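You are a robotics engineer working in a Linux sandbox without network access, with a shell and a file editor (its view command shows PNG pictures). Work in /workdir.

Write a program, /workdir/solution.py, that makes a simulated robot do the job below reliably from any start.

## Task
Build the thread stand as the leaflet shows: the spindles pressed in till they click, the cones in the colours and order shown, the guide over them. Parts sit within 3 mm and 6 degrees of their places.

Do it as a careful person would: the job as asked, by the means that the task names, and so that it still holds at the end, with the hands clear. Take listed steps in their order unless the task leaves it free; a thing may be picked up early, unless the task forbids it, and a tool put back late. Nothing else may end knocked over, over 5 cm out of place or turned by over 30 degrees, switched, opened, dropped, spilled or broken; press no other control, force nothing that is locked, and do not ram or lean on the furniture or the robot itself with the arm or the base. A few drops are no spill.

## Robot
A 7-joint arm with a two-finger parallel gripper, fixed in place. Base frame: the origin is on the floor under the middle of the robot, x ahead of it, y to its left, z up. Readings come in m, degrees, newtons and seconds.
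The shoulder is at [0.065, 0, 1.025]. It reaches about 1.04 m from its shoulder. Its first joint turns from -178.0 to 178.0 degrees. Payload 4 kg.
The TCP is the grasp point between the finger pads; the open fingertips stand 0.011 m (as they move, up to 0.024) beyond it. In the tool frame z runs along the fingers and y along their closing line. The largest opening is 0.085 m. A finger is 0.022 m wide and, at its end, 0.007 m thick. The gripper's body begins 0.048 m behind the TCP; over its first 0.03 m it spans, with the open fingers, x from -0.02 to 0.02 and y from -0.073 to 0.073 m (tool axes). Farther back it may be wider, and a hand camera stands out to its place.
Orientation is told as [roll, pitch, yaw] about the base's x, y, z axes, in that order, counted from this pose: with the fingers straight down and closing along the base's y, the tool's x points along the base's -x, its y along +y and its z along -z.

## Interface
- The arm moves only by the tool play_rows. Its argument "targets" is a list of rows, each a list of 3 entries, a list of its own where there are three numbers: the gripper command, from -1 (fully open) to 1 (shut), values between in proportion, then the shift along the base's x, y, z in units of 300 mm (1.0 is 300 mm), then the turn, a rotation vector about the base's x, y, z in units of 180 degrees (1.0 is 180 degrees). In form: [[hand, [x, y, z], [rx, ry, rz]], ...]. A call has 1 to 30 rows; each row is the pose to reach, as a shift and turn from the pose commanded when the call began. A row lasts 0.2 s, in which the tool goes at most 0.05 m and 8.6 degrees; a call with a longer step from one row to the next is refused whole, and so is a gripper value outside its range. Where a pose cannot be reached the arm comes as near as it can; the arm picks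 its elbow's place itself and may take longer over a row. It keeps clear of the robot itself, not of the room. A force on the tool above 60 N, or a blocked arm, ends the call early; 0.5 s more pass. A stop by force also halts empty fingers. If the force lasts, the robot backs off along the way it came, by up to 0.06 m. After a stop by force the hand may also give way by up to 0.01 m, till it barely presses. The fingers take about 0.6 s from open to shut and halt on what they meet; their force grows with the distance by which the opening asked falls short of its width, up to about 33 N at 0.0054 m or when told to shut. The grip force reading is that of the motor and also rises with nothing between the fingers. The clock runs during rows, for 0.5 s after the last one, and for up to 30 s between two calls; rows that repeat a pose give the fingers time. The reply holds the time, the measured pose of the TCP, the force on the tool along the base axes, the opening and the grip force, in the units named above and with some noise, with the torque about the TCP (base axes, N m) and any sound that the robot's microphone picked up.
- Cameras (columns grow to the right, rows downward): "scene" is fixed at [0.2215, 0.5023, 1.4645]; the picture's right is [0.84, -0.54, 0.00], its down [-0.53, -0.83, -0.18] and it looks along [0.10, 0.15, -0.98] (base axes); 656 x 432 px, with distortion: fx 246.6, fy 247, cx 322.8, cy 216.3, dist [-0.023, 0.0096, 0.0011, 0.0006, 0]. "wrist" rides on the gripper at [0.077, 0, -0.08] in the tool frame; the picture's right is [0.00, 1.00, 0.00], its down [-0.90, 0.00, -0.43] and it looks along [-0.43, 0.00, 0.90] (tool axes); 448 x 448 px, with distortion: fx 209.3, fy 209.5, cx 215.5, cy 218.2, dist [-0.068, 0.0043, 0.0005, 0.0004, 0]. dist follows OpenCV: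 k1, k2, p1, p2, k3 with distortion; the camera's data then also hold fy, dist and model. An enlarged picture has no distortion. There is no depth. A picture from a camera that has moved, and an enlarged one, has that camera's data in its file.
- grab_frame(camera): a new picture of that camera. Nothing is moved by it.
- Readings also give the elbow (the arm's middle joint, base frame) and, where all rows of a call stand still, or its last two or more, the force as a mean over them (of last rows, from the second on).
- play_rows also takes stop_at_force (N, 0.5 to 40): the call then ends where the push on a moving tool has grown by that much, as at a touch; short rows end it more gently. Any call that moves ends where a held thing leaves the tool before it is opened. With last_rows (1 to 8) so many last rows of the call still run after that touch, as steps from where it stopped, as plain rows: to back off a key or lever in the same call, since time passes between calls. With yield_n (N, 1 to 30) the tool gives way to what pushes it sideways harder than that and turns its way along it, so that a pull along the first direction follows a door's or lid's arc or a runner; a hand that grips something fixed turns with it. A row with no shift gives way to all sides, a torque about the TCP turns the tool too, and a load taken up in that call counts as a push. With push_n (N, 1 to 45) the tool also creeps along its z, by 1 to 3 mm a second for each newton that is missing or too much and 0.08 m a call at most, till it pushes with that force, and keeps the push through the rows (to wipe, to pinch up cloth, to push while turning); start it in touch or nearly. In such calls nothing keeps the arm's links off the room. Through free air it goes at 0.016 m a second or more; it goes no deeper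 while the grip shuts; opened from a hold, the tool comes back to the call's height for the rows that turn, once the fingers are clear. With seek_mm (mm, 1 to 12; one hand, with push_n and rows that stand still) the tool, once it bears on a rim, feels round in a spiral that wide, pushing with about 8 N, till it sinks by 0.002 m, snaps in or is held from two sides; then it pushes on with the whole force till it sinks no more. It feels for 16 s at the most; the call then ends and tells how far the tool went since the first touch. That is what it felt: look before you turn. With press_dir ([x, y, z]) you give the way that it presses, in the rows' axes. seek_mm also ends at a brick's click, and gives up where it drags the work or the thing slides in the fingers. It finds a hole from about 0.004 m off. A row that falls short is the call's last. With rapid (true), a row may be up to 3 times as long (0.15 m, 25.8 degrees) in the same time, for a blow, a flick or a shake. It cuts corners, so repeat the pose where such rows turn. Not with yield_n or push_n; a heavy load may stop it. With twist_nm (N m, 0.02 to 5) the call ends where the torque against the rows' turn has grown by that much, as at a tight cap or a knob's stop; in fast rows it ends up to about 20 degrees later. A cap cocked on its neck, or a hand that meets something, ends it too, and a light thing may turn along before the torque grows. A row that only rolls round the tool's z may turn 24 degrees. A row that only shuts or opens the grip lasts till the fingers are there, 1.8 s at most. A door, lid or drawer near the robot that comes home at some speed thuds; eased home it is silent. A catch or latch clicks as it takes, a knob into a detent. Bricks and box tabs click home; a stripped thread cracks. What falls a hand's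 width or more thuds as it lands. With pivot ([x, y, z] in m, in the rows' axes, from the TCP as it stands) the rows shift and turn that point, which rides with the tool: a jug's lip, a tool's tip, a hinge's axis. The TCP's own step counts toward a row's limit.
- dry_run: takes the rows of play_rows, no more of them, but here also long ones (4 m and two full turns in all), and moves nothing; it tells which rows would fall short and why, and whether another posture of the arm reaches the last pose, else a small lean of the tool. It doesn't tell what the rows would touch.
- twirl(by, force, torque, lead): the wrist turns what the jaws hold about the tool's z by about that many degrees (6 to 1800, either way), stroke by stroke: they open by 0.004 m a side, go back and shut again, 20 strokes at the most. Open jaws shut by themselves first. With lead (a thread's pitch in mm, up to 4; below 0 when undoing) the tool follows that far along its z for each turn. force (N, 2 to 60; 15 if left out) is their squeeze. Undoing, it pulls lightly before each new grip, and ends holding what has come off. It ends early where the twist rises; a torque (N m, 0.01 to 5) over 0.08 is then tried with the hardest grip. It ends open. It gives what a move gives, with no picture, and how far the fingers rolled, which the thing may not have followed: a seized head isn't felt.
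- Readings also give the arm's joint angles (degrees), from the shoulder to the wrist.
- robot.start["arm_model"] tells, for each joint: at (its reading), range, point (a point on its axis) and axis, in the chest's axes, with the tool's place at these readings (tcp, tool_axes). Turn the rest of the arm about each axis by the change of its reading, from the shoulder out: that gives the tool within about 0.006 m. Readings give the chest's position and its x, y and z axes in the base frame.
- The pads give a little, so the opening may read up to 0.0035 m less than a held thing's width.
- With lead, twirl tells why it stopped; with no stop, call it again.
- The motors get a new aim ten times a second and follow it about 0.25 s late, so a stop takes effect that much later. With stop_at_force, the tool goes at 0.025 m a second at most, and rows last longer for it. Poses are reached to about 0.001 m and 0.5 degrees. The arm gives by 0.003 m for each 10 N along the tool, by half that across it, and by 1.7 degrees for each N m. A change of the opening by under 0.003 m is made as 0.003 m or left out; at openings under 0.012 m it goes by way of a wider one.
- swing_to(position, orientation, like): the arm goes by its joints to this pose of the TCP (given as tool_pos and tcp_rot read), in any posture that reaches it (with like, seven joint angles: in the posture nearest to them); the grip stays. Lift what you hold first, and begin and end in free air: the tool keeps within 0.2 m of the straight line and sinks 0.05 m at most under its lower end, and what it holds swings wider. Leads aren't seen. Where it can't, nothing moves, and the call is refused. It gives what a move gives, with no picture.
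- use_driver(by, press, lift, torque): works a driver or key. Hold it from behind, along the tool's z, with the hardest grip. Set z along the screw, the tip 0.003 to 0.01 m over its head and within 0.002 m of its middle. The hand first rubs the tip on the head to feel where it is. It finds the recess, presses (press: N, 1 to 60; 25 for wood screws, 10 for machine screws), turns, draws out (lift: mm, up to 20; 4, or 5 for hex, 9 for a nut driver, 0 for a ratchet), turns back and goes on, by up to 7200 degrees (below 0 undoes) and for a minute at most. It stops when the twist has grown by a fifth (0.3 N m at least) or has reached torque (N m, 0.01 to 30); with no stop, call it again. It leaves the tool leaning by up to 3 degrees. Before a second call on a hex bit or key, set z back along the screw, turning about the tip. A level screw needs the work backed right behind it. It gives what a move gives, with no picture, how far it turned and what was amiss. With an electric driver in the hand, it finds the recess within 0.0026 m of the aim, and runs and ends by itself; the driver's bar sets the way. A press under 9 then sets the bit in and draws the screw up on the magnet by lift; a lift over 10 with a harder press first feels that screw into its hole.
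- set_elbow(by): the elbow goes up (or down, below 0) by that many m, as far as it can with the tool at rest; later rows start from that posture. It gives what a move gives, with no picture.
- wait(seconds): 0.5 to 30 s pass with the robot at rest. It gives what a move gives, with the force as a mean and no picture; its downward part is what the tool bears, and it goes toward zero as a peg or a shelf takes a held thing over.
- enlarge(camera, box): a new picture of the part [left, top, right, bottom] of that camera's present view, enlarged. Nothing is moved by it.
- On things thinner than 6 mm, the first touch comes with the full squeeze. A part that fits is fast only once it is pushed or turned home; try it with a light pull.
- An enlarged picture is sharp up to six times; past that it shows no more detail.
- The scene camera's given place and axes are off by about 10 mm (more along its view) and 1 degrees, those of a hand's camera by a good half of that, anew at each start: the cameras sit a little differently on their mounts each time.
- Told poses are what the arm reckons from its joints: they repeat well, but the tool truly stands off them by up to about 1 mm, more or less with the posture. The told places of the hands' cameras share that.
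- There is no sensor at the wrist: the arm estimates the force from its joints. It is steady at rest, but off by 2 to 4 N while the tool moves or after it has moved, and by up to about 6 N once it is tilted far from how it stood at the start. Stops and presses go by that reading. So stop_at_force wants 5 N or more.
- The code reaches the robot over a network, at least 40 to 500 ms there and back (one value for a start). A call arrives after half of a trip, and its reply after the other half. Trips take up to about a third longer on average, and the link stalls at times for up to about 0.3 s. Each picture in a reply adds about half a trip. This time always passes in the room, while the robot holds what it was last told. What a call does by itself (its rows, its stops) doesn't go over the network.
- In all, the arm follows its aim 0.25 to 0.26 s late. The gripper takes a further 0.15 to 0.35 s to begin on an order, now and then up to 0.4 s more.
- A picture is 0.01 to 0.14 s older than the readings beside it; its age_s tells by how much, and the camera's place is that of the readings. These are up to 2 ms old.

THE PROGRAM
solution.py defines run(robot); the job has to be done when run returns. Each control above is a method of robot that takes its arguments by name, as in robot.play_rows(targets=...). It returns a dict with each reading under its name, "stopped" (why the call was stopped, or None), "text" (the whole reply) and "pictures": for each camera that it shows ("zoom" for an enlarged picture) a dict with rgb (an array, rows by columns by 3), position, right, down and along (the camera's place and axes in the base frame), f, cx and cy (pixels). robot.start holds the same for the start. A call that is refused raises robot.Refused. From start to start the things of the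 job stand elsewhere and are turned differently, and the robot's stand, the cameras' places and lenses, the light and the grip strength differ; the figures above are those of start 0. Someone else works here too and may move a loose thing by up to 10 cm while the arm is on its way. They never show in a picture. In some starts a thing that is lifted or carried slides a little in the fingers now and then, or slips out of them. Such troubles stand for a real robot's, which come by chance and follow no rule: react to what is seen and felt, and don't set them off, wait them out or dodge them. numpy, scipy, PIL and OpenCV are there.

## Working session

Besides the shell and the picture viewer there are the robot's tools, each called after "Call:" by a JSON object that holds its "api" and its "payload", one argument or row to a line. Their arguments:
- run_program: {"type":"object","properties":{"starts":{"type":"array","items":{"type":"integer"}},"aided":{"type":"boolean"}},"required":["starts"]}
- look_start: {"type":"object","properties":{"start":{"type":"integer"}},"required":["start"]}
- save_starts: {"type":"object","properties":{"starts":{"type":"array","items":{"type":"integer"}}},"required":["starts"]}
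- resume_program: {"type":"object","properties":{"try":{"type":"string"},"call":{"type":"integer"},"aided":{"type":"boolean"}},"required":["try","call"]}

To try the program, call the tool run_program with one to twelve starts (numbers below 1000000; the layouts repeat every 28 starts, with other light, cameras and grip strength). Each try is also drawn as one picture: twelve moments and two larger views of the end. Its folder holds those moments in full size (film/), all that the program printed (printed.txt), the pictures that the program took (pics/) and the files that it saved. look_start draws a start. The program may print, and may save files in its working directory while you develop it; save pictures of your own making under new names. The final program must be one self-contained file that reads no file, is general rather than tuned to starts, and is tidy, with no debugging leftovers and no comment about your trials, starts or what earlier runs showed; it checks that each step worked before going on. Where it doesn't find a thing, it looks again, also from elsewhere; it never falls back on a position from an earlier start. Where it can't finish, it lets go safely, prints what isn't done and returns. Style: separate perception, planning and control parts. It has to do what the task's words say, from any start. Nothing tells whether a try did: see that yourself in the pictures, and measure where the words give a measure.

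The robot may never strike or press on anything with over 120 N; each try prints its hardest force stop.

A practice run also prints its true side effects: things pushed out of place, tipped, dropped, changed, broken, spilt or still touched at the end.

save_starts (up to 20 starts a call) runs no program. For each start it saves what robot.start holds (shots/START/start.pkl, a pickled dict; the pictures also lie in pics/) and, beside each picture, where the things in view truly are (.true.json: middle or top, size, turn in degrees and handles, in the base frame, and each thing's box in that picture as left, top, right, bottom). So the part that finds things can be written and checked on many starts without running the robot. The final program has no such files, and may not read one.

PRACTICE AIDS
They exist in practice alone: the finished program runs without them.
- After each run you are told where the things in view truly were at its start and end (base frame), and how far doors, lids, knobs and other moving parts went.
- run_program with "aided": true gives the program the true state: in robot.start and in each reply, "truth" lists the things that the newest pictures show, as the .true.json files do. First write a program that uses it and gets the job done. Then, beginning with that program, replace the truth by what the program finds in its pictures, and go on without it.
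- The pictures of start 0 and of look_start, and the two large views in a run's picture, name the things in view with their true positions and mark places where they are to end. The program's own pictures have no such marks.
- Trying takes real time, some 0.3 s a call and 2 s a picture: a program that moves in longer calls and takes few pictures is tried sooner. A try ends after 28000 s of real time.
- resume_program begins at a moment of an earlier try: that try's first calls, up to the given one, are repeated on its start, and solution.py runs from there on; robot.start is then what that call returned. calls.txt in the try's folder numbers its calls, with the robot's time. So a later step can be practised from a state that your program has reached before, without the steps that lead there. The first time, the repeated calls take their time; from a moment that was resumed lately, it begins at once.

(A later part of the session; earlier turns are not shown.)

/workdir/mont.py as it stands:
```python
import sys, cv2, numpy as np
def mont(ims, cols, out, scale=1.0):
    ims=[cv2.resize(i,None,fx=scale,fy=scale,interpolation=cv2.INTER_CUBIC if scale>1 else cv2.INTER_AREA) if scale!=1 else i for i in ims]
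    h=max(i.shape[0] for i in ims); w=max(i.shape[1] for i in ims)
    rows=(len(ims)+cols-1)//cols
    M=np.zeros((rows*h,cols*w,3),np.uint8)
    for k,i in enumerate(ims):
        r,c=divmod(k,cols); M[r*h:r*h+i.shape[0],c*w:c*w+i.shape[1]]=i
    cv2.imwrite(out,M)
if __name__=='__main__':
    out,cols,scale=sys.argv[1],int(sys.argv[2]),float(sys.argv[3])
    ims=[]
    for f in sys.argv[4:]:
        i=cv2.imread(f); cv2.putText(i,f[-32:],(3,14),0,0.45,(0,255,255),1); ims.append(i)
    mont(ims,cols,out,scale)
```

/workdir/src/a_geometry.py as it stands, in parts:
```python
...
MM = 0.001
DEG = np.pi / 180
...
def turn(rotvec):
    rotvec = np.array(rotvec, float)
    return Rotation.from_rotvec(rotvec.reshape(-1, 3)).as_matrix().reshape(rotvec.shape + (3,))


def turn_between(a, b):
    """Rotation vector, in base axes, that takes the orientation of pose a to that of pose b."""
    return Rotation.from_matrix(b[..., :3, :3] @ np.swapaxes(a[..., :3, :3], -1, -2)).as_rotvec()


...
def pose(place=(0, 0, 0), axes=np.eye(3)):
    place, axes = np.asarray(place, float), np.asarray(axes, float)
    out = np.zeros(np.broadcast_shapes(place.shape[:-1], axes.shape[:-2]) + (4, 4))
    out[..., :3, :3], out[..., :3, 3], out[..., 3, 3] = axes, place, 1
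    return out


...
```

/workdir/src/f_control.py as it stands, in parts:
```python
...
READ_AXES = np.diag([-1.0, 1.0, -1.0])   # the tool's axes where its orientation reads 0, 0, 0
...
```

```bash
cd /workdir && ls runs/015_start3 && cut -c1-230 runs/015_start3/notes.txt | head -150
```

```text
calls.txt
film
film.png
log.pkl
notes.txt
pics
printed.txt
solution.py
   3 repose [ 46.  29. -46.  62.  21.  97. -15.]
   5   track_base base 0.83 d[13.4 -11.0 -11.0 -0.1 -0.0 0.4]
   7   find_leaflet leaflet 0.96 d[-26.8 -20.0 -0.7 -0.1 0.1 0.5]
  14   find_leaflet leaflet 0.96 d[-29.9 -18.3 -0.2 -0.0 -0.0 0.0]
  22 survey base [321.7 604.3 749.6 -0.0 0.0 -45.1] mount [-1.0 -1.5 2.8 0.2 0.3 0.8] order ['white', 'red', 'yellow', 'blue']  missing [('mast', 'white'), ('guide', 'teal'), ('cone holder', 'black'), ('cone holder', 'black'), ('c
  30   is_seated spindle -0.01 d[0.1 -0.6 -0.0 0.3 -0.0 0.0]
  30   is_seated spindle 0.08 d[1.6 -1.7 -0.4 4.9 3.0 -0.0]
  30   is_seated spindle 0.05 d[0.3 2.2 1.5 -2.9 -0.7 0.0]
  30   is_seated spindle 0.07 d[0.4 0.1 -0.0 0.4 0.5 -0.0]
  30 search stes[314.1 26.9 0.1 0.0 0.0 0.0] stes[184.9 26.5 0.2 0.0 0.0 0.0] stes[228.2 26.0 -0.2 0.0 0.0 0.0] stes[271.0 27.4 -0.2 0.0 0.0 -0.0] whim[-119.1 -92.7 15.9 69.7 69.9 69.1] teag[-0.0 -142.0 6.1 0.0 0.0 0.0] blac[304.9
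  30 plan steel spindle c0.1 o20 take[316.9 24.1 109.9 -62.4 -150.7 -9.9] leave[-108.3 -17.7 114.9 -62.4 -150.7 -9.9] 
  34   relocate spindle 0.69 d[0.5 1.1 0.3 -0.0 0.1 -0.0]
  34   vanished spindle 0.44 d[0.1 1.5 -0.2 -0.2 0.1 -0.0]
  38 take width 8.0
  40   locate_in_hand spindle 0.62 d[0.5 0.4 -0.5 -0.1 3.8 0.1]
  40   track_base base 0.90 d[0.1 -0.4 0.1 -0.0 -0.0 -0.1]
  44   locate_in_hand spindle 0.70 d[-1.0 -0.1 0.6 0.3 -3.3 0.1]
  44   track_base base 0.97 d[0.3 0.4 -0.3 0.0 -0.0 0.0]
  49 settle_at off [0.3 -0.6 -0.4 0.2 -0.0 0.4] F [-0.1  0.3 -1.1]
  50 lower off [-0.2 0.1 1.0 -0.0 0.2 -0.3] F [-0.9 -0.4  0.2]  stopped in row 17: the force o
  52   heard snap F [0.9, -3.7, 9.4]
  53 insert off [-0.1 0.1 -0.2 0.5 0.1 -0.3] F [ 0.5 -0.6 -1.1] CLICK
  57   is_seated spindle 0.65 d[-0.5 -0.3 -0.1 -0.3 0.1 -0.0]
  57 deliver done
  57 plan steel spindle c0.1 o20 take[273.7 24.7 109.7 -62.4 -150.7 -9.9] leave[-33.9 -17.7 114.7 -62.5 -150.7 -9.9] 
  61   relocate spindle 0.76 d[-0.1 1.2 0.4 1.0 0.4 -0.0]
  65 take width 8.0
  67   locate_in_hand spindle 0.59 d[-0.9 0.2 0.2 0.1 -0.2 0.1]
  67   track_base base 0.90 d[-0.5 -0.1 0.1 0.0 -0.1 0.0]
  71   locate_in_hand spindle 0.72 d[-0.0 0.1 -0.2 0.1 0.5 0.1]
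  71   track_base base 0.96 d[0.2 -0.2 -0.5 0.0 0.0 -0.1]
  76 settle_at off [0.1 -0.3 0.4 -0.1 -0.5 0.2] F [ 1.1  1.4 -1.6]
  77 lower off [0.2 -0.7 12.8 -0.5 0.0 -0.3] F [-1.1  0.7 -1.6]  stopped in row 9: the force on
  78   stopped stopped in row 5: it sank and bears again, or is held from two sides; the commanded pose is now the measured one
  78 seek time_s: 171.3 tool_pos: [0.2901, 0.6193, 0.8644] tcp_rot: [-2.6, 17.7, -91.2] wrist_force: [-2.5, -0.6, 0.9] mean force: [-0.96, -0.26, 6.34] wrist_torque: [0.04, -0.19, -0.17] width: 0.008 grip_force
  83   heard snap F [-8.3, -1.2, 14.8]
  84 insert off [2.1 1.1 -14.4 0.9 1.4 0.1] F [-1.3 -1.2  3.5] CLICK
  88   is_seated spindle 0.69 d[-0.5 -0.2 0.1 -0.3 0.3 0.0]
  88 deliver done
  88 plan steel spindle c0.1 o20 take[230.9 23.3 109.6 -62.4 -150.7 -9.9] leave[38.9 -18.7 114.4 -82.1 -142.0 -13.1] 
  92   relocate spindle 0.70 d[0.8 2.0 0.3 0.7 0.4 0.0]
  92   vanished spindle 0.46 d[-0.5 -1.3 -0.1 0.1 -0.2 -0.0]
  96 take width 8.0
  98   locate_in_hand spindle 0.61 d[-0.2 0.1 -0.0 0.1 -0.1 0.1]
  98   track_base base 0.89 d[-0.3 0.2 0.8 0.0 0.0 -0.0]
 102   locate_in_hand spindle 0.71 d[0.0 0.1 -0.2 0.1 0.5 0.1]
 102   track_base base 0.97 d[0.2 0.5 -0.3 -0.0 0.0 0.0]
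 107 settle_at off [0.4 -0.1 -0.1 -0.4 -0.1 -0.3] F [-0.7  0.7  0. ]
 108 lower off [-0.3 1.0 0.7 -0.1 -0.4 0.2] F [-0.7  0.7  0.4]  stopped in row 17: the force o
 110   heard snap F [-1.8, -2.1, 14.0]
 111 insert off [-0.0 -0.1 -0.9 0.4 -0.4 0.1] F [ 2.  -1.1 -0.2] CLICK
 115   is_seated spindle 0.76 d[-0.5 -0.5 0.3 -0.3 0.3 -0.0]
 115 deliver done
 115 plan steel spindle c0.0 o20 take[185.9 22.8 110.0 -100.4 -130.9 -15.9] leave[112.0 -18.5 114.9 -100.6 -130.8 -16.0] 
 119   relocate spindle 0.76 d[0.4 0.6 0.2 0.0 0.1 -0.0]
 123 take width 8.0
 125   locate_in_hand spindle 0.62 d[1.2 0.2 1.0 -0.0 3.4 0.1]
 127   locate_in_hand spindle 0.65 d[-0.5 -0.0 0.4 0.2 -3.6 0.1]
 127   track_base base 0.89 d[-0.3 -0.5 0.3 -0.0 -0.0 0.0]
 131   locate_in_hand spindle 0.68 d[0.1 0.1 -0.1 0.0 0.3 0.0]
 131   track_base base 0.97 d[-0.0 -0.1 0.1 -0.0 -0.0 0.0]
 136 settle_at off [-1.1 0.7 0.9 0.1 -0.0 -0.0] F [-1.3  0.8 -2.1]
 137 lower off [0.0 -0.0 0.1 0.2 0.0 0.1] F [-0.7 -0.4 -0.6]  stopped in row 17: the force o
 139   heard snap F [-0.1, -0.9, 13.2]
 140 insert off [0.5 0.1 -1.3 0.3 0.1 -0.0] F [1.5 0.1 0.7] CLICK
 144   is_seated spindle 0.83 d[-0.5 0.2 0.0 -0.0 0.3 -0.0]
 144 deliver done
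 144 plan black cone holder c0.5 o20 take[212.4 -36.1 30.8 -59.5 -135.3 -18.2] leave[115.2 -19.7 49.9 -56.5 -136.4 -17.3] 
 148   relocate cone holder 0.91 d[0.8 0.9 0.5 0.2 0.1 -0.0]
 152 take width 31.9
 154   locate_in_hand cone holder 0.84 d[0.2 0.4 0.4 0.4 0.8 0.5]
 154   track_base base 0.82 d[-0.2 0.1 -0.2 0.0 -0.0 0.0]
 158   locate_in_hand cone holder 0.85 d[0.4 0.0 -0.6 0.0 -0.1 0.0]
 158   locate_mouth spindle 0.16 d[-0.5 -0.1 0.0 0.0 -0.0 0.0]
 158 deliver SETBACK the black cone holder and its seat don't show clearly
 160   locate_in_hand cone holder 0.82 d[-0.2 0.1 0.4 0.1 0.1 0.1]
 160   track_base base 0.81 d[0.1 0.4 0.4 -0.0 -0.0 0.0]
 164   locate_in_hand cone holder 0.86 d[0.2 -0.0 -0.4 -0.0 -0.2 -0.0]
 164   locate_mouth spindle 0.83 d[0.2 -0.0 0.4 -0.0 0.3 0.0]
 169 settle_at off [0.4 -0.1 -0.0 -0.3 -0.1 0.1] F [-1.2  0.3 -1.3]
 170 lower off [0.1 0.2 -1.0 -0.1 -0.2 -0.2] F [-0.7  1.1  1.3]  stopped in row 23: the force o
 177 insert off [0.7 0.1 -2.5 1.4 -0.3 0.1] F [-1.1  2.6  0.5] 
 181   is_seated cone holder 0.88 d[0.3 0.3 -1.6 0.0 0.1 0.0]
 181 deliver done
 183 repose [ 45.  29. -46.  64.  21.  94. -15.]
 183 plan black cone holder c0.9 o20 take[334.6 -33.9 30.1 -148.5 -61.7 -45.4] leave[-114.8 -20.1 49.7 -136.6 -78.9 -41.8] 
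 187   relocate cone holder 0.90 d[-0.6 0.8 0.5 -0.1 -0.1 0.0]
 191 take width 32.8
 193   locate_in_hand cone holder 0.81 d[0.4 0.2 0.1 -0.1 -0.1 0.0]
 193   track_base base 0.83 d[0.3 -0.1 -0.2 -0.0 0.0 0.1]
 197   locate_in_hand cone holder 0.82 d[0.0 0.0 -0.1 -0.0 0.0 0.0]
 197   locate_mouth spindle 0.98 d[-0.0 -0.3 -0.0 0.0 -0.0 0.0]
 202 settle_at off [-0.4 -0.1 -0.1 0.0 0.2 0.1] F [ 0.3  0.6 -0.8]
 203 lower off [0.6 0.2 -0.6 0.1 -0.2 0.0] F [ 0.7  0.1 -2.5]  stopped in row 25: the force o
 211 insert off [0.5 0.9 -2.6 0.1 -0.8 0.1] F [ 0.5  0.8 -0.7] 
 215   is_seated cone holder 0.79 d[-0.1 0.7 -1.5 0.1 -0.3 0.0]
 215 deliver done
 215 plan black cone holder c1.2 o20 take[172.9 -137.6 32.9 -143.4 -77.3 -35.8] leave[-37.3 -20.1 50.3 -111.6 -111.7 -27.8] 
 219   relocate cone holder 0.97 d[-0.1 -0.2 -1.3 -0.1 -0.1 0.0]
 223 take width 31.9
 225   locate_in_hand cone holder 0.84 d[0.9 0.4 0.4 0.4 0.6 0.4]
 225   track_base base 0.90 d[-0.1 -0.4 -1.0 -0.0 -0.0 -0.2]
 229   locate_in_hand cone holder 0.87 d[0.2 0.0 -0.2 0.1 -0.1 0.0]
 229   locate_mouth spindle 0.49 d[-0.5 -0.7 0.0 -0.1 -0.0 0.0]
 234 settle_at off [-0.2 -0.1 0.2 -0.1 -0.0 -0.4] F [-0.4  1.3 -1. ]
 235 lower off [1.0 0.2 1.0 -0.1 -0.0 0.4] F [ 2.  -1.6 -0.5]  stopped in row 21: the force o
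 243 insert off [1.0 0.8 -1.8 1.3 -0.6 0.1] F [ 3.6 -0.5  0.9] 
 247   is_seated cone holder 0.86 d[0.3 0.1 -0.5 0.1 -0.1 -0.0]
 247 deliver done
 247 plan black cone holder c1.5 o20 take[310.2 -189.8 32.4 -43.6 -140.4 -13.3] leave[36.5 -21.5 48.9 -108.0 -107.8 -33.0] 
 251   relocate cone holder 0.91 d[1.1 0.9 -0.5 0.1 0.2 -0.0]
 255 take width 31.9
 257   locate_in_hand cone holder 0.86 d[-0.0 0.3 0.4 0.3 0.3 0.4]
 257   track_base base 0.87 d[-0.5 -0.3 0.5 -0.0 0.0 0.0]
 261   locate_in_hand cone holder 0.89 d[0.3 0.1 -0.4 0.0 -0.1 0.0]
 261   locate_mouth spindle 0.90 d[0.6 0.3 0.6 -0.0 0.1 -0.0]
 266 settle_at off [-0.2 0.1 0.0 -0.1 -0.1 0.0] F [-0.9  0.  -0.8]
 267 lower off [-0.5 0.1 -0.6 -0.1 0.1 0.3] F [ 1.3 -0.6  1. ]  stopped in row 24: the force o
 274 insert off [-0.1 0.6 -3.3 1.6 -0.7 0.3] F [1.7 1.5 3.4] 
 278   is_seated cone holder 0.81 d[-0.4 -0.1 -1.6 -0.0 -0.0 -0.0]
 278 deliver done
 278 plan white cone c0.0 o20 take[-246.1 -140.9 91.9 -61.1 -149.1 -10.8] leave[-109.4 -18.0 111.3 -61.8 -148.9 -10.9] 
 281   relocate cone 0.94 d[-0.3 -0.5 -1.0 0.2 0.3 0.0]
 285 take width 39.7
 287   locate_in_hand cone 0.82 d[1.6 0.6 -0.5 0.2 0.1 0.3]
 287   track_base base 0.82 d[0.1 0.8 0.5 -0.0 0.0 0.1]
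 291   locate_in_hand cone 0.84 d[0.1 -0.0 -0.2 0.1 -0.1 0.1]
 291   locate_mouth spindle 0.82 d[0.6 0.6 -0.4 -0.1 0.1 -0.0]
 296 settle_at off [0.7 -0.5 -0.5 0.1 0.0 0.1] F [ 0.1  0.5 -2.8]
 297 lower off [-0.7 0.4 2.1 0.0 0.1 -0.1] F [0.1 0.6 0.5]  stopped in row 20: the force o
 305 insert off [0.1 0.7 0.7 1.3 -0.7 -0.3] F [-1.8  0.5  0.1] 
 309   is_seated cone 0.93 d[0.5 -0.2 -1.6 0.1 0.5 -0.0]
 309 deliver done
 309 plan yellow cone c0.0 o20 take[-168.1 -171.2 91.8 -80.8 -140.5 -14.3] leave[38.8 -17.2 112.8 -81.1 -140.3 -14.3] 
 312   relocate cone 0.97 d[-0.2 -1.2 -1.7 0.0 0.1 0.0]
 316 take width 40.3
 318   locate_in_hand cone 0.86 d[1.6 0.5 -1.0 0.7 0.1 0.4]
 318   track_base base 0.85 d[-0.4 -0.6 -0.8 -0.0 -0.0 0.0]
 322   locate_in_hand cone 0.83 d[0.0 -0.0 -0.1 0.2 -0.1 0.1]
 322   locate_mouth spindle 0.00 d[0.0 0.0 -0.0 -0.0 -0.0 -0.0]
 322 deliver SETBACK the yellow cone and its seat don't show clearly
 324   locate_in_hand cone 0.85 d[0.2 -0.0 -0.1 -0.1 -0.0 -0.0]
 324   track_base base 0.84 d[-0.1 0.6 0.5 -0.0 -0.0 -0.0]
 328   locate_in_hand cone 0.83 d[-0.3 0.0 0.2 0.1 0.0 0.0]
 328   locate_mouth spindle 0.75 d[-0.0 0.2 -0.0 -0.0 0.0 0.0]
 333 settle_at off [-0.6 -0.4 0.2 0.1 0.2 -0.0] F [-2.4  0.9 -1.8]
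 334 lower off [-0.4 0.1 1.2 0.2 0.0 0.0] F [-0.8  0.8  0.8]  stopped in row 21: the force o
 342 insert off [-0.0 0.6 -1.4 1.6 -0.8 0.1] F [-0.7  2.1  1.2] 
 346   is_seated cone 0.97 d[-0.4 -0.5 0.2 -0.2 0.1 -0.0]
 346 deliver done
```

View /workdir/runs/015_start3/film.png

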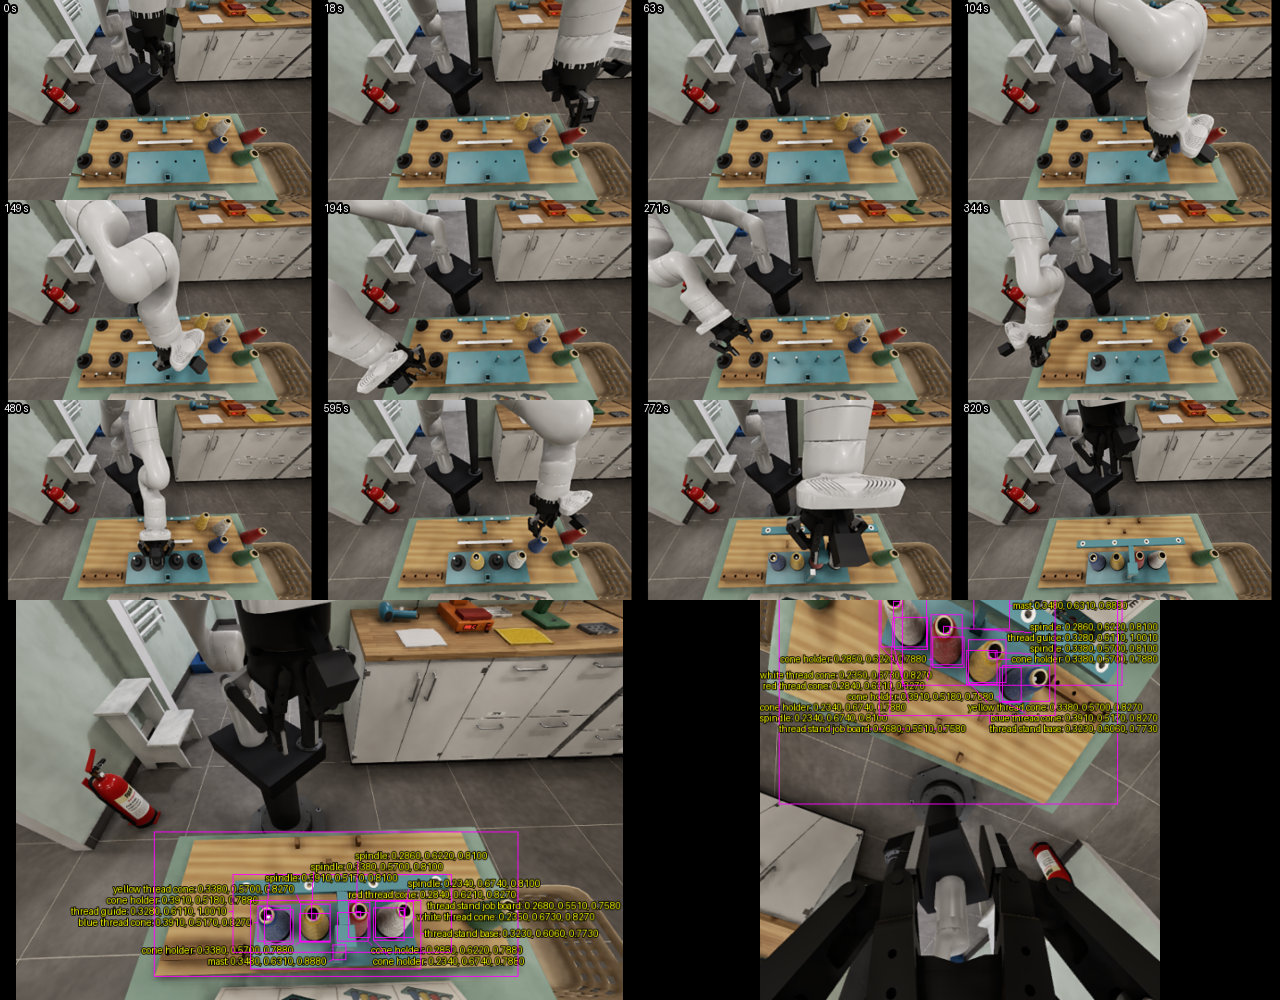

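```bash
cd /workdir && cut -c1-170 runs/015_start3/notes.txt | sed -n '175,260p' | grep -v "track_base"; echo; cut -c1-190 runs/015_start1/notes.txt | grep -v "track_base\|locate_in_hand\|relocate" | sed -n '4,200p'
```

```text
 410 plan white mast c4.3 o25 take[41.1 -101.2 30.2 175.1 0.3 -41.6] leave[-1.3 23.2 177.5 -87.9 -88.2 -55.1] 
 415   relocate mast 0.73 d[0.9 -0.3 2.9 -1.0 -1.7 -0.3]
 419 take width 12.0
 422   locate_in_hand mast 0.70 d[-1.7 0.3 1.6 0.6 -2.7 0.5]
 426   locate_in_hand mast 0.81 d[0.7 0.3 1.4 0.5 2.0 -0.2]
 431 settle_at off [-0.1 0.2 0.9 -0.1 -0.0 -0.2] F [ 0.6  1.2 -2.3]
 432 lower off [-0.7 0.9 0.4 -0.3 -0.1 0.1] F [ 0.4  2.6 -0.2]  stopped in row 19: the force o
 438 insert off [-0.1 0.4 -7.3 1.4 -1.2 -0.0] F [ 2.2  3.1 -1.2] 
 442   is_seated mast 0.69 d[-0.2 0.7 -1.1 -0.3 0.3 -0.3]
 442 deliver done
 442 plan teal guide c2.7 o20 take[-0.0 -147.3 35.2 -112.8 -112.9 -26.0] leave[-0.1 34.9 265.3 -112.9 -112.8 -26.1] 
 446   relocate guide 0.89 d[-0.1 -0.7 -1.1 -1.2 1.2 -0.0]
 450 take width 20.4
 452   locate_in_hand guide 0.75 d[0.7 0.1 0.5 -0.0 -1.4 0.2]
 456   locate_in_hand guide 0.75 d[-0.4 0.0 0.1 -0.1 0.3 -0.1]
 456   locate_mouth mast 0.89 d[-0.7 0.3 1.4 0.7 0.3 0.4]
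 461 settle_at off [-0.4 -0.2 0.2 -0.6 0.0 0.1] F [ 1.   0.9 -0.3]
 462 lower off [0.1 0.7 -1.9 0.2 -0.5 -0.4] F [0.1 1.2 5.4]  None
 468 insert off [0.7 1.8 -12.4 1.5 -1.3 -0.3] F [-0.8  0.7 -0.7] 
 472   is_seated guide 0.84 d[-0.7 -5.1 -1.6 2.2 -0.1 0.1]
 472 deliver SETBACK the teal guide isn't where it was left
 476   is_seated guide 0.78 d[-0.3 -4.4 -0.3 3.2 0.1 -0.1]
 476 search grec[-295.0 -18.0 -1.6 0.0 0.0 40.1] missing []
 480   is_seated cone 0.75 d[1.4 -1.6 -0.5 0.0 0.3 -0.0]
 480   is_seated cone 0.83 d[0.1 -3.5 -0.1 0.6 0.6 0.0]
 480   is_seated cone 0.81 d[0.3 -1.0 -2.1 0.2 0.5 -0.0]
 480   is_seated cone 0.73 d[0.2 -0.1 -1.8 0.8 0.6 0.0]
 480   is_seated mast 0.60 d[1.4 -1.0 -0.0 1.1 -0.2 0.0]
 480   is_seated guide 0.64 d[0.4 -4.1 -0.9 3.5 0.1 0.1]
 480 inspect ok
 482 repose [ 45.  29. -45.  64.  20.  94. -15.]

  23 survey base [392.8 534.5 750.6 -0.0 0.0 -44.9] mount [2.5 -0.8 -2.8 -0.2 0.6 0.1] order ['white', 'red', 'yellow', 'blue']  missing [('mast', 'white'), ('guide', 'teal'), ('cone holder'
  32   is_seated spindle 0.03 d[-1.9 -0.4 2.6 2.0 -2.8 0.0]
  32   is_seated spindle 0.00 d[1.8 -2.3 -0.3 4.7 3.0 -0.0]
  32   is_seated spindle 0.05 d[-1.9 -2.1 -0.5 4.6 -3.4 -0.0]
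  32   is_seated spindle -0.01 d[0.0 0.0 0.7 -0.4 0.1 -0.0]
  32 search stes[314.0 26.8 0.3 0.0 0.0 -0.0] stes[184.9 26.3 0.1 0.0 0.0 0.0] stes[271.0 27.1 0.0 0.0 0.0 0.0] stes[227.8 26.5 0.1 0.0 0.0 -0.0] whim[-120.6 -92.0 13.8 69.2 69.1 69.3] teag[
  32 plan steel spindle c0.1 o20 take[316.7 24.1 110.2 -62.4 -150.7 -9.9] leave[-108.3 -17.7 114.9 -62.4 -150.7 -9.9] 
  40 take width 8.0
  51 settle_at off [0.1 -0.1 1.0 -0.1 0.1 0.1] F [ 1.2 -1.1  0.8]
  52 lower off [-0.1 0.7 1.1 -0.0 -0.0 -0.2] F [-0.2 -0.6  2.3]  stopped in row 17: the force o
  54   heard snap F [-0.7, -3.1, 14.0]
  55 insert off [-0.1 -0.0 0.1 0.2 -0.2 -0.2] F [0.8 0.2 1.7] CLICK
  59   is_seated spindle 0.77 d[-0.4 -0.2 -0.1 -0.0 0.3 -0.0]
  59 deliver done
  59 plan steel spindle c0.2 o20 take[273.7 24.4 109.9 -62.4 -150.7 -9.9] leave[-35.3 -18.6 114.8 -82.0 -142.0 -13.0] 
  63   vanished spindle 0.42 d[-0.3 -0.5 0.1 0.1 0.3 -0.0]
  67 take width 8.0
  78 settle_at off [-0.1 0.3 -0.1 0.0 0.1 0.2] F [0.  0.4 0.6]
  79 lower off [-0.0 0.7 0.7 0.0 0.1 0.3] F [ 0.9 -0.7  1. ]  stopped in row 17: the force o
  81   heard snap F [1.6, -3.9, 13.8]
  82 insert off [-0.0 -0.2 -0.2 0.5 -0.2 0.2] F [3.1 0.6 0.5] CLICK
  86   is_seated spindle 0.71 d[0.5 0.7 -0.1 0.5 -0.3 -0.0]
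  86 deliver done
  86 plan steel spindle c0.2 o20 take[230.6 23.8 109.9 -62.4 -150.7 -9.9] leave[38.5 -18.6 115.0 -82.0 -142.0 -13.0] 
  94 take width 8.0
 105 settle_at off [-0.0 0.6 0.0 -0.2 -0.1 0.2] F [-0.3 -1.1  0.2]
 106   heard snap F [-0.7, 0.5, -0.7]
 106 lower off [0.2 0.5 0.5 0.0 -0.1 -0.2] F [-0.7  0.5 -0.7] CLICK stopped in row 16: the force o
 107 insert off [0.2 0.5 0.5 -0.1 -0.1 -0.2] F [-1.1  0.2 -1.8] CLICK
 111   is_seated spindle 0.76 d[-0.1 0.2 0.1 -0.1 0.1 0.0]
 111 deliver done
 111 plan steel spindle c0.0 o20 take[184.9 22.5 109.9 -117.6 -117.6 -18.6] leave[110.7 -19.4 114.4 -117.7 -117.5 -18.7] 
 119 take width 8.0
 134 settle_at off [-0.6 -0.3 0.4 -0.2 0.1 0.2] F [1.1 0.4 0. ]
 135 lower off [-0.7 0.1 17.3 -0.1 -0.1 -0.2] F [ 0.1 -0.1  1.2]  stopped in row 5: the force on
 136 seek time_s: 306.2 tool_pos: [0.4608, 0.4436, 0.8846] tcp_rot: [-0.5, 18.7, -135.2] wrist_force: [-2.0, 3.6, 6.8] mean force: [0.51, -0.11, 7.78] wrist_torque: [0.12, 0.07, 0.18] width:
 137 insert SETBACK the part didn't go home
 137 deliver SETBACK the part didn't go home
 138 deliver SETBACK the arm was held up (out of reach)
 151 settle_at off [-0.2 0.6 0.2 0.3 0.3 -0.3] F [0.7 1.  0.7]
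 152 lower off [0.7 -0.1 18.6 0.4 -0.0 0.4] F [1.5 0.2 1.3]  stopped in row 5: the force on
 153 seek time_s: 344.0 tool_pos: [0.4608, 0.4418, 0.8837] tcp_rot: [-0.4, 18.5, -134.5] wrist_force: [1.1, 0.7, 6.5] mean force: [1.01, 0.14, 8.03] wrist_torque: [0.04, -0.05, 0.03] width: 
 154 insert SETBACK the part didn't go home
 154 deliver SETBACK the part didn't go home
 155 deliver SETBACK the arm was held up (out of reach)
 166 settle_at off [0.2 0.1 -0.1 -0.2 -0.2 0.1] F [ 0.1 -0.6  1.4]
 167 lower off [-0.5 0.3 4.7 -0.2 -0.1 -0.2] F [ 1.  -0.4  0.1]  stopped in row 14: the force o
 168 lower off [-0.5 0.3 4.6 -0.2 -0.1 -0.2] F [ 1.1 -0.8  0.5]  stopped in row 5: the force on
 169 lower off [-0.5 0.3 4.6 -0.2 -0.1 -0.2] F [ 1.3 -0.9  0.7]  stopped in row 4: the force on
 170 lower off [-0.5 0.4 4.6 -0.2 -0.1 -0.2] F [ 1.6 -0.7  1. ]  stopped in row 5: the force on
 177   heard snap F [-1.9, -1.7, 24.6]
 178 insert off [-0.5 0.2 -12.6 0.5 -0.5 -0.0] F [0.3 1.7 0.4] CLICK
 182   is_seated spindle 0.45 d[0.4 0.3 0.2 -0.2 -0.2 0.0]
 182 deliver done
 182 plan black cone holder c0.5 o20 take[326.4 -197.0 31.7 -56.6 -136.4 -17.3] leave[115.1 -20.2 48.9 -56.6 -136.4 -17.3] 
 190 take width 33.2
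 196   locate_mouth spindle 0.89 d[0.6 -0.2 0.9 -0.1 0.1 -0.0]
 201 settle_at off [-0.1 0.8 -0.1 0.1 -0.0 -0.1] F [-0.9 -1.1  0.8]
 202 lower off [0.6 0.2 -0.9 -0.0 -0.0 0.2] F [ 0.6 -1.7  1.7]  stopped in row 23: the force o
 209 insert off [0.5 0.8 -3.6 1.0 -0.6 0.6] F [ 1.6 -0.9  2.1] 
 213   is_seated cone holder 0.84 d[0.1 0.7 -1.2 0.0 0.0 0.0]
 213 deliver done
 213 plan black cone holder c0.8 o20 take[205.9 -170.2 31.2 -166.4 -22.6 -50.9] leave[-116.4 -19.8 49.2 -148.6 -61.6 -45.4] 
 222 take width 33.6
 228   locate_mouth spindle 0.92 d[-0.3 -0.1 0.9 0.0 -0.0 0.0]
 233 settle_at off [-0.1 -0.4 0.1 -0.3 0.1 -0.0] F [ 1.3 -0.5  0. ]
 234 lower off [0.1 0.0 -0.2 -0.1 -0.1 -0.0] F [3.  0.2 1.6]  stopped in row 22: the force o
 243 insert off [0.2 0.7 -2.7 0.7 -0.6 -0.4] F [ 2.3 -0.3  0. ] 
 247   is_seated cone holder 0.79 d[-0.5 0.1 -1.0 0.1 -0.1 0.0]
 247 deliver done
 247 plan SETBACK there is no way to take the cone holder
 249 repose [ 35.  29. -46.  64.  20.  94. -15.]
```

```bash
cd /workdir && cat > lg.py <<'E'
from dv import *
from g_job import *
def load(run): return pickle.load(open(f'/workdir/runs/{run}/log.pkl','rb'))
def tool_of(o): return pose(o['tool_pos'],Rotation.from_euler('xyz',o['tcp_rot'],degrees=True).as_matrix()@READ_AXES)
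if __name__=='__main__':
    st,L=load(sys.argv[1]); a,b=int(sys.argv[2]),int(sys.argv[3]); aim=tool_of(st)
    for i,(n,kw,o,t) in enumerate(L,1):
        if n=='play_rows':
            h,d,r=kw['targets'][-1]; aim=pose(aim[:3,3]+np.array(d)*.3,turn(np.array(r)*np.pi)@aim[:3,:3])
        if a<=i<=b:
            if 'tool_pos' in o:
                T=tool_of(o)
                print(i,n[:5],'t%.1f'%o['time_s'],'r%.0f'%t,len(kw.get('targets',[])),(np.array(kw['targets'][-1][1])*300).round(1) if n=='play_rows' else '',{k:v for k,v in kw.items() if k not in('targets','position','orientation','like')} or '','p',(T[:3,3]/MM).round(1),'e',((T-aim)[:3,3]/MM).round(1),(turn_between(aim,T)/DEG).round(1),'F',np.round(o['wrist_force'],0),'w%.1f'%(o['width']*1e3),o.get('heard') or '',(o['stopped'] or '')[:int(sys.argv[4]) if len(sys.argv)>4 else 18])
            else: print(i,n,'r%.0f'%t)
        if 'tool_pos' in o and (o['stopped'] or n=='swing_to'): aim=tool_of(o)
E
./py lg.py 015_start3 62 88; sed -n '/^ 119 take/,/^ 178/p' runs/015_start1/notes.txt | cut -c1-130
```

```text
62 play_ t134.0 r385 2 [-0.1  1.2  0.4]  p [531.9 408.2 926.5] e [-0.4  0.7  0.2] [ 0.1 -0.2  0.2] F [-0. -0. -1.] w27.5  
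63 play_ t138.4 r396 10 [  0.   21.6 -66.6] {'stop_at_force': 7} p [531.6 429.1 859.2] e [-0.7 -0.1 -0.5] [ 0.1 -0.2  0.2] F [-0. -0. -2.] w27.5  
64 play_ t139.8 r399 2 [0. 0. 0.]  p [531.7 429.1 859.2] e [-0.6 -0.1 -0.5] [ 0.1 -0.2  0.2] F [-1. -0. -2.] w8.0  
65 play_ t142.2 r407 3 [ 0.  0. 45.] {'stop_at_force': 14} p [532.1 428.9 904.2] e [-0.2 -0.3 -0.5] [ 0.1 -0.2  0.1] F [-1.  2.  0.] w8.0  
66 play_ t146.9 r424 20 [-247.1  186.6   17.6]  p [285.  615.7 921.7] e [-0.2 -0.1 -0.6] [ 0.  -0.2  0.3] F [ 0. -0. -0.] w8.0  
67 grab_frame r425
68 play_ t148.7 r431 3 [ 19.4   1.7 -30.4]  p [304.  617.2 891.6] e [-0.6 -0.3 -0.3] [-0.1 -0.1  0.2] F [ 0. -1. -0.] w8.0  
69 enlarge r432
70 play_ t150.1 r437 3 [-40.   -1.1   0. ]  p [264.4 616.  891.6] e [-0.2 -0.4 -0.3] [-0.1 -0.1  0.2] F [ 0.  2. -0.] w8.0  
71 enlarge r438
72 play_ t152.1 r444 3 [19.9  0.4 -8.7]  p [283.8 616.4 882.3] e [-0.7 -0.4 -0.9] [-0.1 -0.4  0.2] F [-1.  1. -1.] w8.0  
73 play_ t153.1 r448 2 [0.7 0.4 0.9]  p [284.8 617.  883.4] e [-0.4 -0.2 -0.7] [-0.1  0.  -0.1] F [ 0.  2. -2.] w8.0  
74 play_ t154.1 r450 2 [-0.3 -0.2 -0.2]  p [284.8 616.9 883.7] e [-0.  -0.  -0.2] [0.2 0.  0.1] F [-0. -0. -2.] w8.0  
75 play_ t155.1 r454 2 [-0.3 -0.1 -0.5]  p [284.2 617.  883. ] e [-0.3  0.2 -0.4] [ 0.2 -0.3  0.4] F [0. 1. 0.] w8.0  
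76 play_ t156.1 r456 2 [ 0.3 -0.2  0.2]  p [284.2 617.  882.8] e [-0.6  0.4 -0.8] [-0.3 -0.3  0.1] F [ 1.  1. -2.] w8.0  
77 play_ t158.5 r464 19 [  0.    0.  -27.6] {'stop_at_force': 7} p [284.7 616.1 877. ] e [-0.1 -0.5 21. ] [-0.3 -0.3  0.1] F [-1.  1. -2.] w8.0  stopped in row 9: 
78 play_ t171.3 r510 5 [0. 0. 0.] {'push_n': 10, 'seek_mm': 5, 'press_dir': [0, 0, -1]} p [290.1 619.3 864.4] e [  5.4   3.2 -12.6] [ 0.5  2.7 -0.1] F [-2. -1.  1.] w8.0  stopped in row 5: 
79 play_ t172.3 r514 2 [ 0.  0. -5.]  p [290.  619.7 864.2] e [-0.1  0.4  4.8] [-0.  -0.1 -0. ] F [-3. -2.  7.] w8.0  
80 play_ t173.4 r518 2 [ 0.1 -0.4 -5. ]  p [289.7 620.  863.8] e [-0.5  1.1  9.4] [ 0.4 -0.3  0. ] F [-2. -2. 12.] w8.0  
81 play_ t174.4 r522 2 [ 0.4 -0.7 -5. ]  p [289.2 620.7 863.5] e [-1.4  2.5 14.1] [ 0.8 -0.3  0.1] F [-4. -3. 18.] w8.0  
82 play_ t175.4 r525 2 [ 0.9 -1.4 -5. ]  p [289.3 620.6 861.9] e [-2.2  3.8 17.5] [ 1.3 -0.3  0.1] F [-4. -2. 21.] w8.0  
83 play_ t176.4 r528 2 [ 0.8 -1.3 -5. ]  p [286.8 617.9 849.8] e [-5.5  2.4 10.4] [ 0.8 -0.8  0.4] F [-8. -1. 15.] w8.0 snap 
84 play_ t177.7 r532 3 [-5.5  2.4 10.4]  p [286.6 617.9 849.8] e [-0.2  0.   0. ] [-0.  -0.5  0. ] F [-1. -1.  4.] w8.0  
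85 play_ t178.7 r535 2 [-0.2  0.   0. ]  p [286.5 617.8 849.8] e [-0.1 -0.1  0. ] [ 0.1 -0.3  0. ] F [-1. -1.  4.] w8.0  
86 play_ t179.9 r539 1 [0. 0. 0.]  p [286.4 617.9 848.8] e [-0.2  0.  -1. ] [-0.  -0.3  0. ] F [ 1.  0. -0.] w20.8  
87 play_ t181.7 r542 6 [  1.4 -22.2  66.4]  p [287.8 595.6 916. ] e [-0.2 -0.1 -0.2] [ 0.1 -0.3  0. ] F [-0. -1. -1.] w20.8  
88 grab_frame r543
 119 take width 8.0
 121   locate_in_hand spindle 0.68 d[-2.0 -0.1 -1.3 0.1 5.7 -0.0]
 123   locate_in_hand spindle 0.61 d[3.4 -0.2 5.3 0.1 -6.0 0.0]
 125   locate_in_hand spindle 0.69 d[-3.6 -0.0 -3.5 0.1 2.3 -0.0]
 125   track_base base 0.90 d[-0.2 0.3 0.2 0.0 -0.0 0.0]
 129   locate_in_hand spindle 0.59 d[2.7 -0.2 4.6 -0.3 -2.0 -0.1]
 129   track_base base 0.98 d[0.2 -0.3 -0.3 0.0 0.0 0.0]
 134 settle_at off [-0.6 -0.3 0.4 -0.2 0.1 0.2] F [1.1 0.4 0. ]
 135 lower off [-0.7 0.1 17.3 -0.1 -0.1 -0.2] F [ 0.1 -0.1  1.2]  stopped in row 5: the force on
 136 seek time_s: 306.2 tool_pos: [0.4608, 0.4436, 0.8846] tcp_rot: [-0.5, 18.7, -135.2] wrist_force: [-2.0, 3.6, 6.8] mean force:
 137 insert SETBACK the part didn't go home
 137 deliver SETBACK the part didn't go home
 138 deliver SETBACK the arm was held up (out of reach)
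 140   locate_in_hand spindle 0.69 d[-4.4 -0.1 -2.9 0.3 -1.7 0.1]
 142   locate_in_hand spindle 0.67 d[-2.8 -0.2 -3.1 -0.2 2.0 -0.1]
 142   track_base base 0.90 d[-0.2 -0.1 0.3 0.0 0.0 0.0]
 146   locate_in_hand spindle 0.56 d[0.3 -0.2 -0.2 -0.2 0.1 -0.0]
 146   track_base base 0.98 d[0.0 -0.0 -0.4 -0.0 0.0 0.0]
 151 settle_at off [-0.2 0.6 0.2 0.3 0.3 -0.3] F [0.7 1.  0.7]
 152 lower off [0.7 -0.1 18.6 0.4 -0.0 0.4] F [1.5 0.2 1.3]  stopped in row 5: the force on
 153 seek time_s: 344.0 tool_pos: [0.4608, 0.4418, 0.8837] tcp_rot: [-0.4, 18.5, -134.5] wrist_force: [1.1, 0.7, 6.5] mean force: 
 154 insert SETBACK the part didn't go home
 154 deliver SETBACK the part didn't go home
 155 deliver SETBACK the arm was held up (out of reach)
 157   locate_in_hand spindle 0.65 d[0.2 0.0 1.4 -0.2 1.7 -0.1]
 157   track_base base 0.89 d[-0.1 0.0 0.6 0.0 -0.0 -0.1]
 161   locate_in_hand spindle 0.54 d[-0.2 -0.2 0.4 -0.1 -0.8 0.0]
 161   track_base base 0.98 d[0.1 0.1 -0.6 0.0 0.0 0.0]
 166 settle_at off [0.2 0.1 -0.1 -0.2 -0.2 0.1] F [ 0.1 -0.6  1.4]
 167 lower off [-0.5 0.3 4.7 -0.2 -0.1 -0.2] F [ 1.  -0.4  0.1]  stopped in row 14: the force o
 168 lower off [-0.5 0.3 4.6 -0.2 -0.1 -0.2] F [ 1.1 -0.8  0.5]  stopped in row 5: the force on
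 169 lower off [-0.5 0.3 4.6 -0.2 -0.1 -0.2] F [ 1.3 -0.9  0.7]  stopped in row 4: the force on
 170 lower off [-0.5 0.4 4.6 -0.2 -0.1 -0.2] F [ 1.6 -0.7  1. ]  stopped in row 5: the force on
 177   heard snap F [-1.9, -1.7, 24.6]
 178 insert off [-0.5 0.2 -12.6 0.5 -0.5 -0.0] F [0.3 1.7 0.4] CLICK
```

```bash
cd /workdir && ./py lg.py 015_start1 134 139 200; ./py lg.py 015_start1 170 178; ./py lg.py 015_start3 432 438; ./py lg.py 015_start3 462 468; python3 - <<'E'
import pickle
st,L=pickle.load(open('/workdir/runs/015_start1/log.pkl','rb')); print(L[135][2]['text'])
st,L=pickle.load(open('/workdir/runs/015_start3/log.pkl','rb')); print(L[77][2]['text'])
E
head -20 runs/015_start3/calls.txt | cut -c1-150
```

```text
134 play_ t286.6 r781 2 [-0.6  0.2 -0.7]  p [455.7 440.5 887.6] e [-0.1 -0.8  0.9] [-0.1  0.  -0.1] F [1. 0. 0.] w8.0  
135 play_ t288.6 r787 19 [  0.    0.  -27.4] {'stop_at_force': 7} p [455.5 440.7 886.5] e [-0.3 -0.6 27.2] [-0.2  0.1 -0.1] F [ 0. -0.  1.] w8.0  stopped in row 5: the force on the tool changed by as much as was asked; the commanded pose now lies on the row's line, as far along as the tool got
136 play_ t306.2 r846 5 [0. 0. 0.] {'push_n': 10, 'seek_mm': 5, 'press_dir': [0, 0, -1]} p [460.8 443.6 884.6] e [ 5.3  2.9 -1.9] [ 0.9 -0.1  0.3] F [-2.  4.  7.] w8.0  
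137 play_ t307.4 r851 1 [0.  0.  9.6] {'stop_at_force': 28} p [460.6 440.  888.9] e [ 5.1 -0.7 -7.2] [-0.  -0.   0.1] F [1. 1. 0.] w8.0  
138 play_ t308.9 r856 3 [-4.6 -3.  33. ]  p [456.9 436.9 921.6] e [ 6.  -0.8 -7.5] [0.  0.  0.1] F [ 0. -0. -0.] w8.0  
139 play_ t310.2 r859 2 [-0.7  3.7  5.6]  p [456.2 441.1 927.7] e [ 6.  -0.4 -7. ] [ 0.  -0.1  0.3] F [ 2.  0. -1.] w8.0  
170 play_ t369.7 r1049 10 [  0.    0.  -13.6] {'stop_at_force': 7} p [461.6 446.2 872. ] e [ 0.   0.1 13.6] [0. 0. 0.] F [ 2. -1.  1.] w8.0  stopped in row 5: 
171 play_ t371.0 r1054 2 [ 0.  0. -5.]  p [461.6 446.  872. ] e [ 0.  -0.2  5. ] [0.1 0.1 0. ] F [-0. -1.  8.] w8.0  
172 play_ t372.3 r1058 2 [ 0.   0.2 -5. ]  p [461.2 446.6 871.9] e [-0.4  0.2  9.9] [ 0.1 -0.3 -0. ] F [-4. -6. 15.] w8.0  
173 play_ t373.6 r1062 2 [ 0.4 -0.4 -5. ]  p [461.2 446.8 871.7] e [-0.8  0.8 14.7] [ 0.4 -0.4  0.1] F [-6. -7. 22.] w8.0  
174 play_ t374.9 r1068 2 [ 0.4 -0.6 -5. ]  p [461.7 447.1 870.6] e [-0.7  1.7 18.6] [ 0.6 -0.5  0.1] F [-7. -7. 27.] w8.0  
175 play_ t376.1 r1072 2 [-0.1 -0.9 -5. ]  p [462.3 447.4 869. ] e [-0.   2.9 22. ] [ 0.8 -0.7  0.1] F [-6. -8. 31.] w8.0  
176 play_ t377.5 r1076 2 [-0.7 -1.2 -5. ]  p [463.1 447.1 867.5] e [ 1.5  3.8 25.5] [ 1.2 -0.9  0.2] F [-5. -6. 36.] w8.0  
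177 play_ t378.8 r1080 2 [-1.5 -0.9 -5. ]  p [461.5 446.1 854.8] e [ 1.4  3.7 17.8] [ 0.8 -0.6  0.1] F [-2. -2. 25.] w8.0 snap 
178 play_ t380.5 r1086 4 [ 1.4  3.7 17.8]  p [461.6 446.  854.8] e [ 0.1 -0.1  0. ] [-0.1  0.2  0. ] F [0. 2. 0.] w8.0  
432 play_ t738.0 r2825 21 [  0.    0.  -42.5] {'stop_at_force': 7} p [333.9 620.1 929.5] e [-1.2  0.6  9. ] [-0.1 -0.2  0.1] F [ 0.  3. -0.] w12.0  stopped in row 19:
433 play_ t739.0 r2834 2 [ 0.  0. -5.]  p [334.3 619.7 929.5] e [ 0.4 -0.4  5. ] [0.2 0.1 0.1] F [-1.  1.  4.] w12.0  
434 play_ t740.0 r2843 2 [-0.4  0.4 -5. ]  p [335.  620.9 929.1] e [1.5 0.4 9.6] [ 0.6 -0.4 -0. ] F [-2.  1. 10.] w12.0  
435 play_ t741.0 r2852 2 [-1.1 -0.8 -5. ]  p [334.6 620.7 928.8] e [ 2.2  1.  14.3] [ 1.1 -0.8 -0.1] F [-1.  0. 18.] w12.0  
436 play_ t742.0 r2861 2 [-0.7 -0.6 -5. ]  p [335.2 621.1 928.3] e [ 3.5  2.  18.8] [ 1.6 -1.2 -0.3] F [-2.  1. 19.] w12.0  
437 play_ t743.1 r2871 2 [-1.3 -1.  -5. ]  p [334.2 620.4 921.8] e [ 3.8  2.3 17.3] [ 1.6 -1.3 -0.2] F [ 0.  1. 18.] w12.0  
438 play_ t744.5 r2884 4 [ 3.8  2.3 17.3]  p [334.5 619.6 921.8] e [ 0.3 -0.8  0. ] [0.1 0.1 0.2] F [ 2.  3. -1.] w12.0  
462 play_ t783.1 r3047 21 [  0.    0.  -34.7] {'stop_at_force': 7} p [ 344.6  628.8 1015.6] e [1.  0.  6.2] [ 0.5 -0.3 -0. ] F [0. 1. 5.] w20.4  
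463 play_ t784.2 r3057 2 [ 0.  0. -5.]  p [ 344.2  628.8 1015.6] e [ 0.6  0.  11.2] [ 0.7 -0.4 -0.1] F [-0.  1. 10.] w20.4  
464 play_ t785.2 r3068 2 [ 0.4  0.  -5. ]  p [ 344.7  629.8 1015.5] e [ 0.7  1.  16.1] [ 0.9 -0.6 -0.1] F [-1.  1. 15.] w20.4  
465 play_ t786.2 r3079 2 [-0.1 -1.  -5. ]  p [ 344.8  629.4 1015.3] e [ 0.9  1.6 20.9] [ 1.4 -0.8 -0.1] F [ 0. -2. 21.] w20.4  
466 play_ t787.2 r3089 2 [-0.2 -0.6 -5. ]  p [ 344.9  628.7 1014.4] e [ 1.2  1.5 25. ] [ 1.7 -1.2 -0.1] F [ 0. -1. 25.] w20.4  
467 play_ t788.3 r3100 2 [-0.3  0.1 -5. ]  p [ 344.9  630.2 1004.9] e [ 1.5  2.9 20.5] [ 1.7 -1.3 -0. ] F [-0. -0. 20.] w20.4  
468 play_ t789.7 r3115 4 [ 1.5  2.9 20.5]  p [ 345.2  629.9 1005.1] e [ 0.3 -0.3  0.2] [0.1 0.2 0.1] F [-1.  1. -1.] w20.4  
time_s: 306.2
tool_pos: [0.4608, 0.4436, 0.8846]
tcp_rot: [-0.5, 18.7, -135.2]
wrist_force: [-2.0, 3.6, 6.8]
mean force: [0.51, -0.11, 7.78]
wrist_torque: [0.12, 0.07, 0.18]
width: 0.008
grip_force: 39.0
joint angles: [27.7, 40.8, -34.0, 89.9, 37.0, 40.5, -32.0]
elbow: [0.3041, 0.121, 1.3449]
joints allow a turn about the tool's z of: [220.0, -230.0]
the tool went since the first touch: [0.0046, 0.0026, -0.0018]
chest position: [-0.0001, 0.0001, 1.0248]
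chest axes: [[1.0, 0.0, 0.0001], [0.0, 1.0, 0.0001], [-0.0001, -0.0001, 1.0]]
time_s: 171.3
tool_pos: [0.2901, 0.6193, 0.8644]
tcp_rot: [-2.6, 17.7, -91.2]
wrist_force: [-2.5, -0.6, 0.9]
mean force: [-0.96, -0.26, 6.34]
wrist_torque: [0.04, -0.19, -0.17]
width: 0.008
grip_force: 24.2
joint angles: [44.3, 54.4, -44.3, 72.2, 35.0, 50.1, 0.5]
elbow: [0.308, 0.2318, 1.2729]
joints allow a turn about the tool's z of: [230.0, -190.0]
the tool went since the first touch: [0.0052, 0.0025, -0.0128]
chest position: [-0.0001, 0.0, 1.0246]
chest axes: [[1.0, 0.0, 0.0], [0.0, 1.0, 0.0], [0.0, 0.0, 1.0]]
stopped in row 5: it sank and bears again, or is held from two sides; the commanded pose is now the measured one
1 0.1 s grab_frame
2 6.2 s play_rows
3 9.9 s swing_to
4 11.6 s play_rows
5 11.7 s grab_frame
6 14.2 s play_rows
7 14.4 s grab_frame
8 15.0 s enlarge
9 18.3 s play_rows
10 18.4 s grab_frame
11 24.9 s play_rows
12 25.0 s grab_frame
13 28.7 s play_rows
14 28.9 s grab_frame
15 34.5 s play_rows
16 34.6 s grab_frame
17 37.0 s play_rows
18 37.1 s grab_frame
19 41.8 s play_rows
20 41.9 s grab_frame
```

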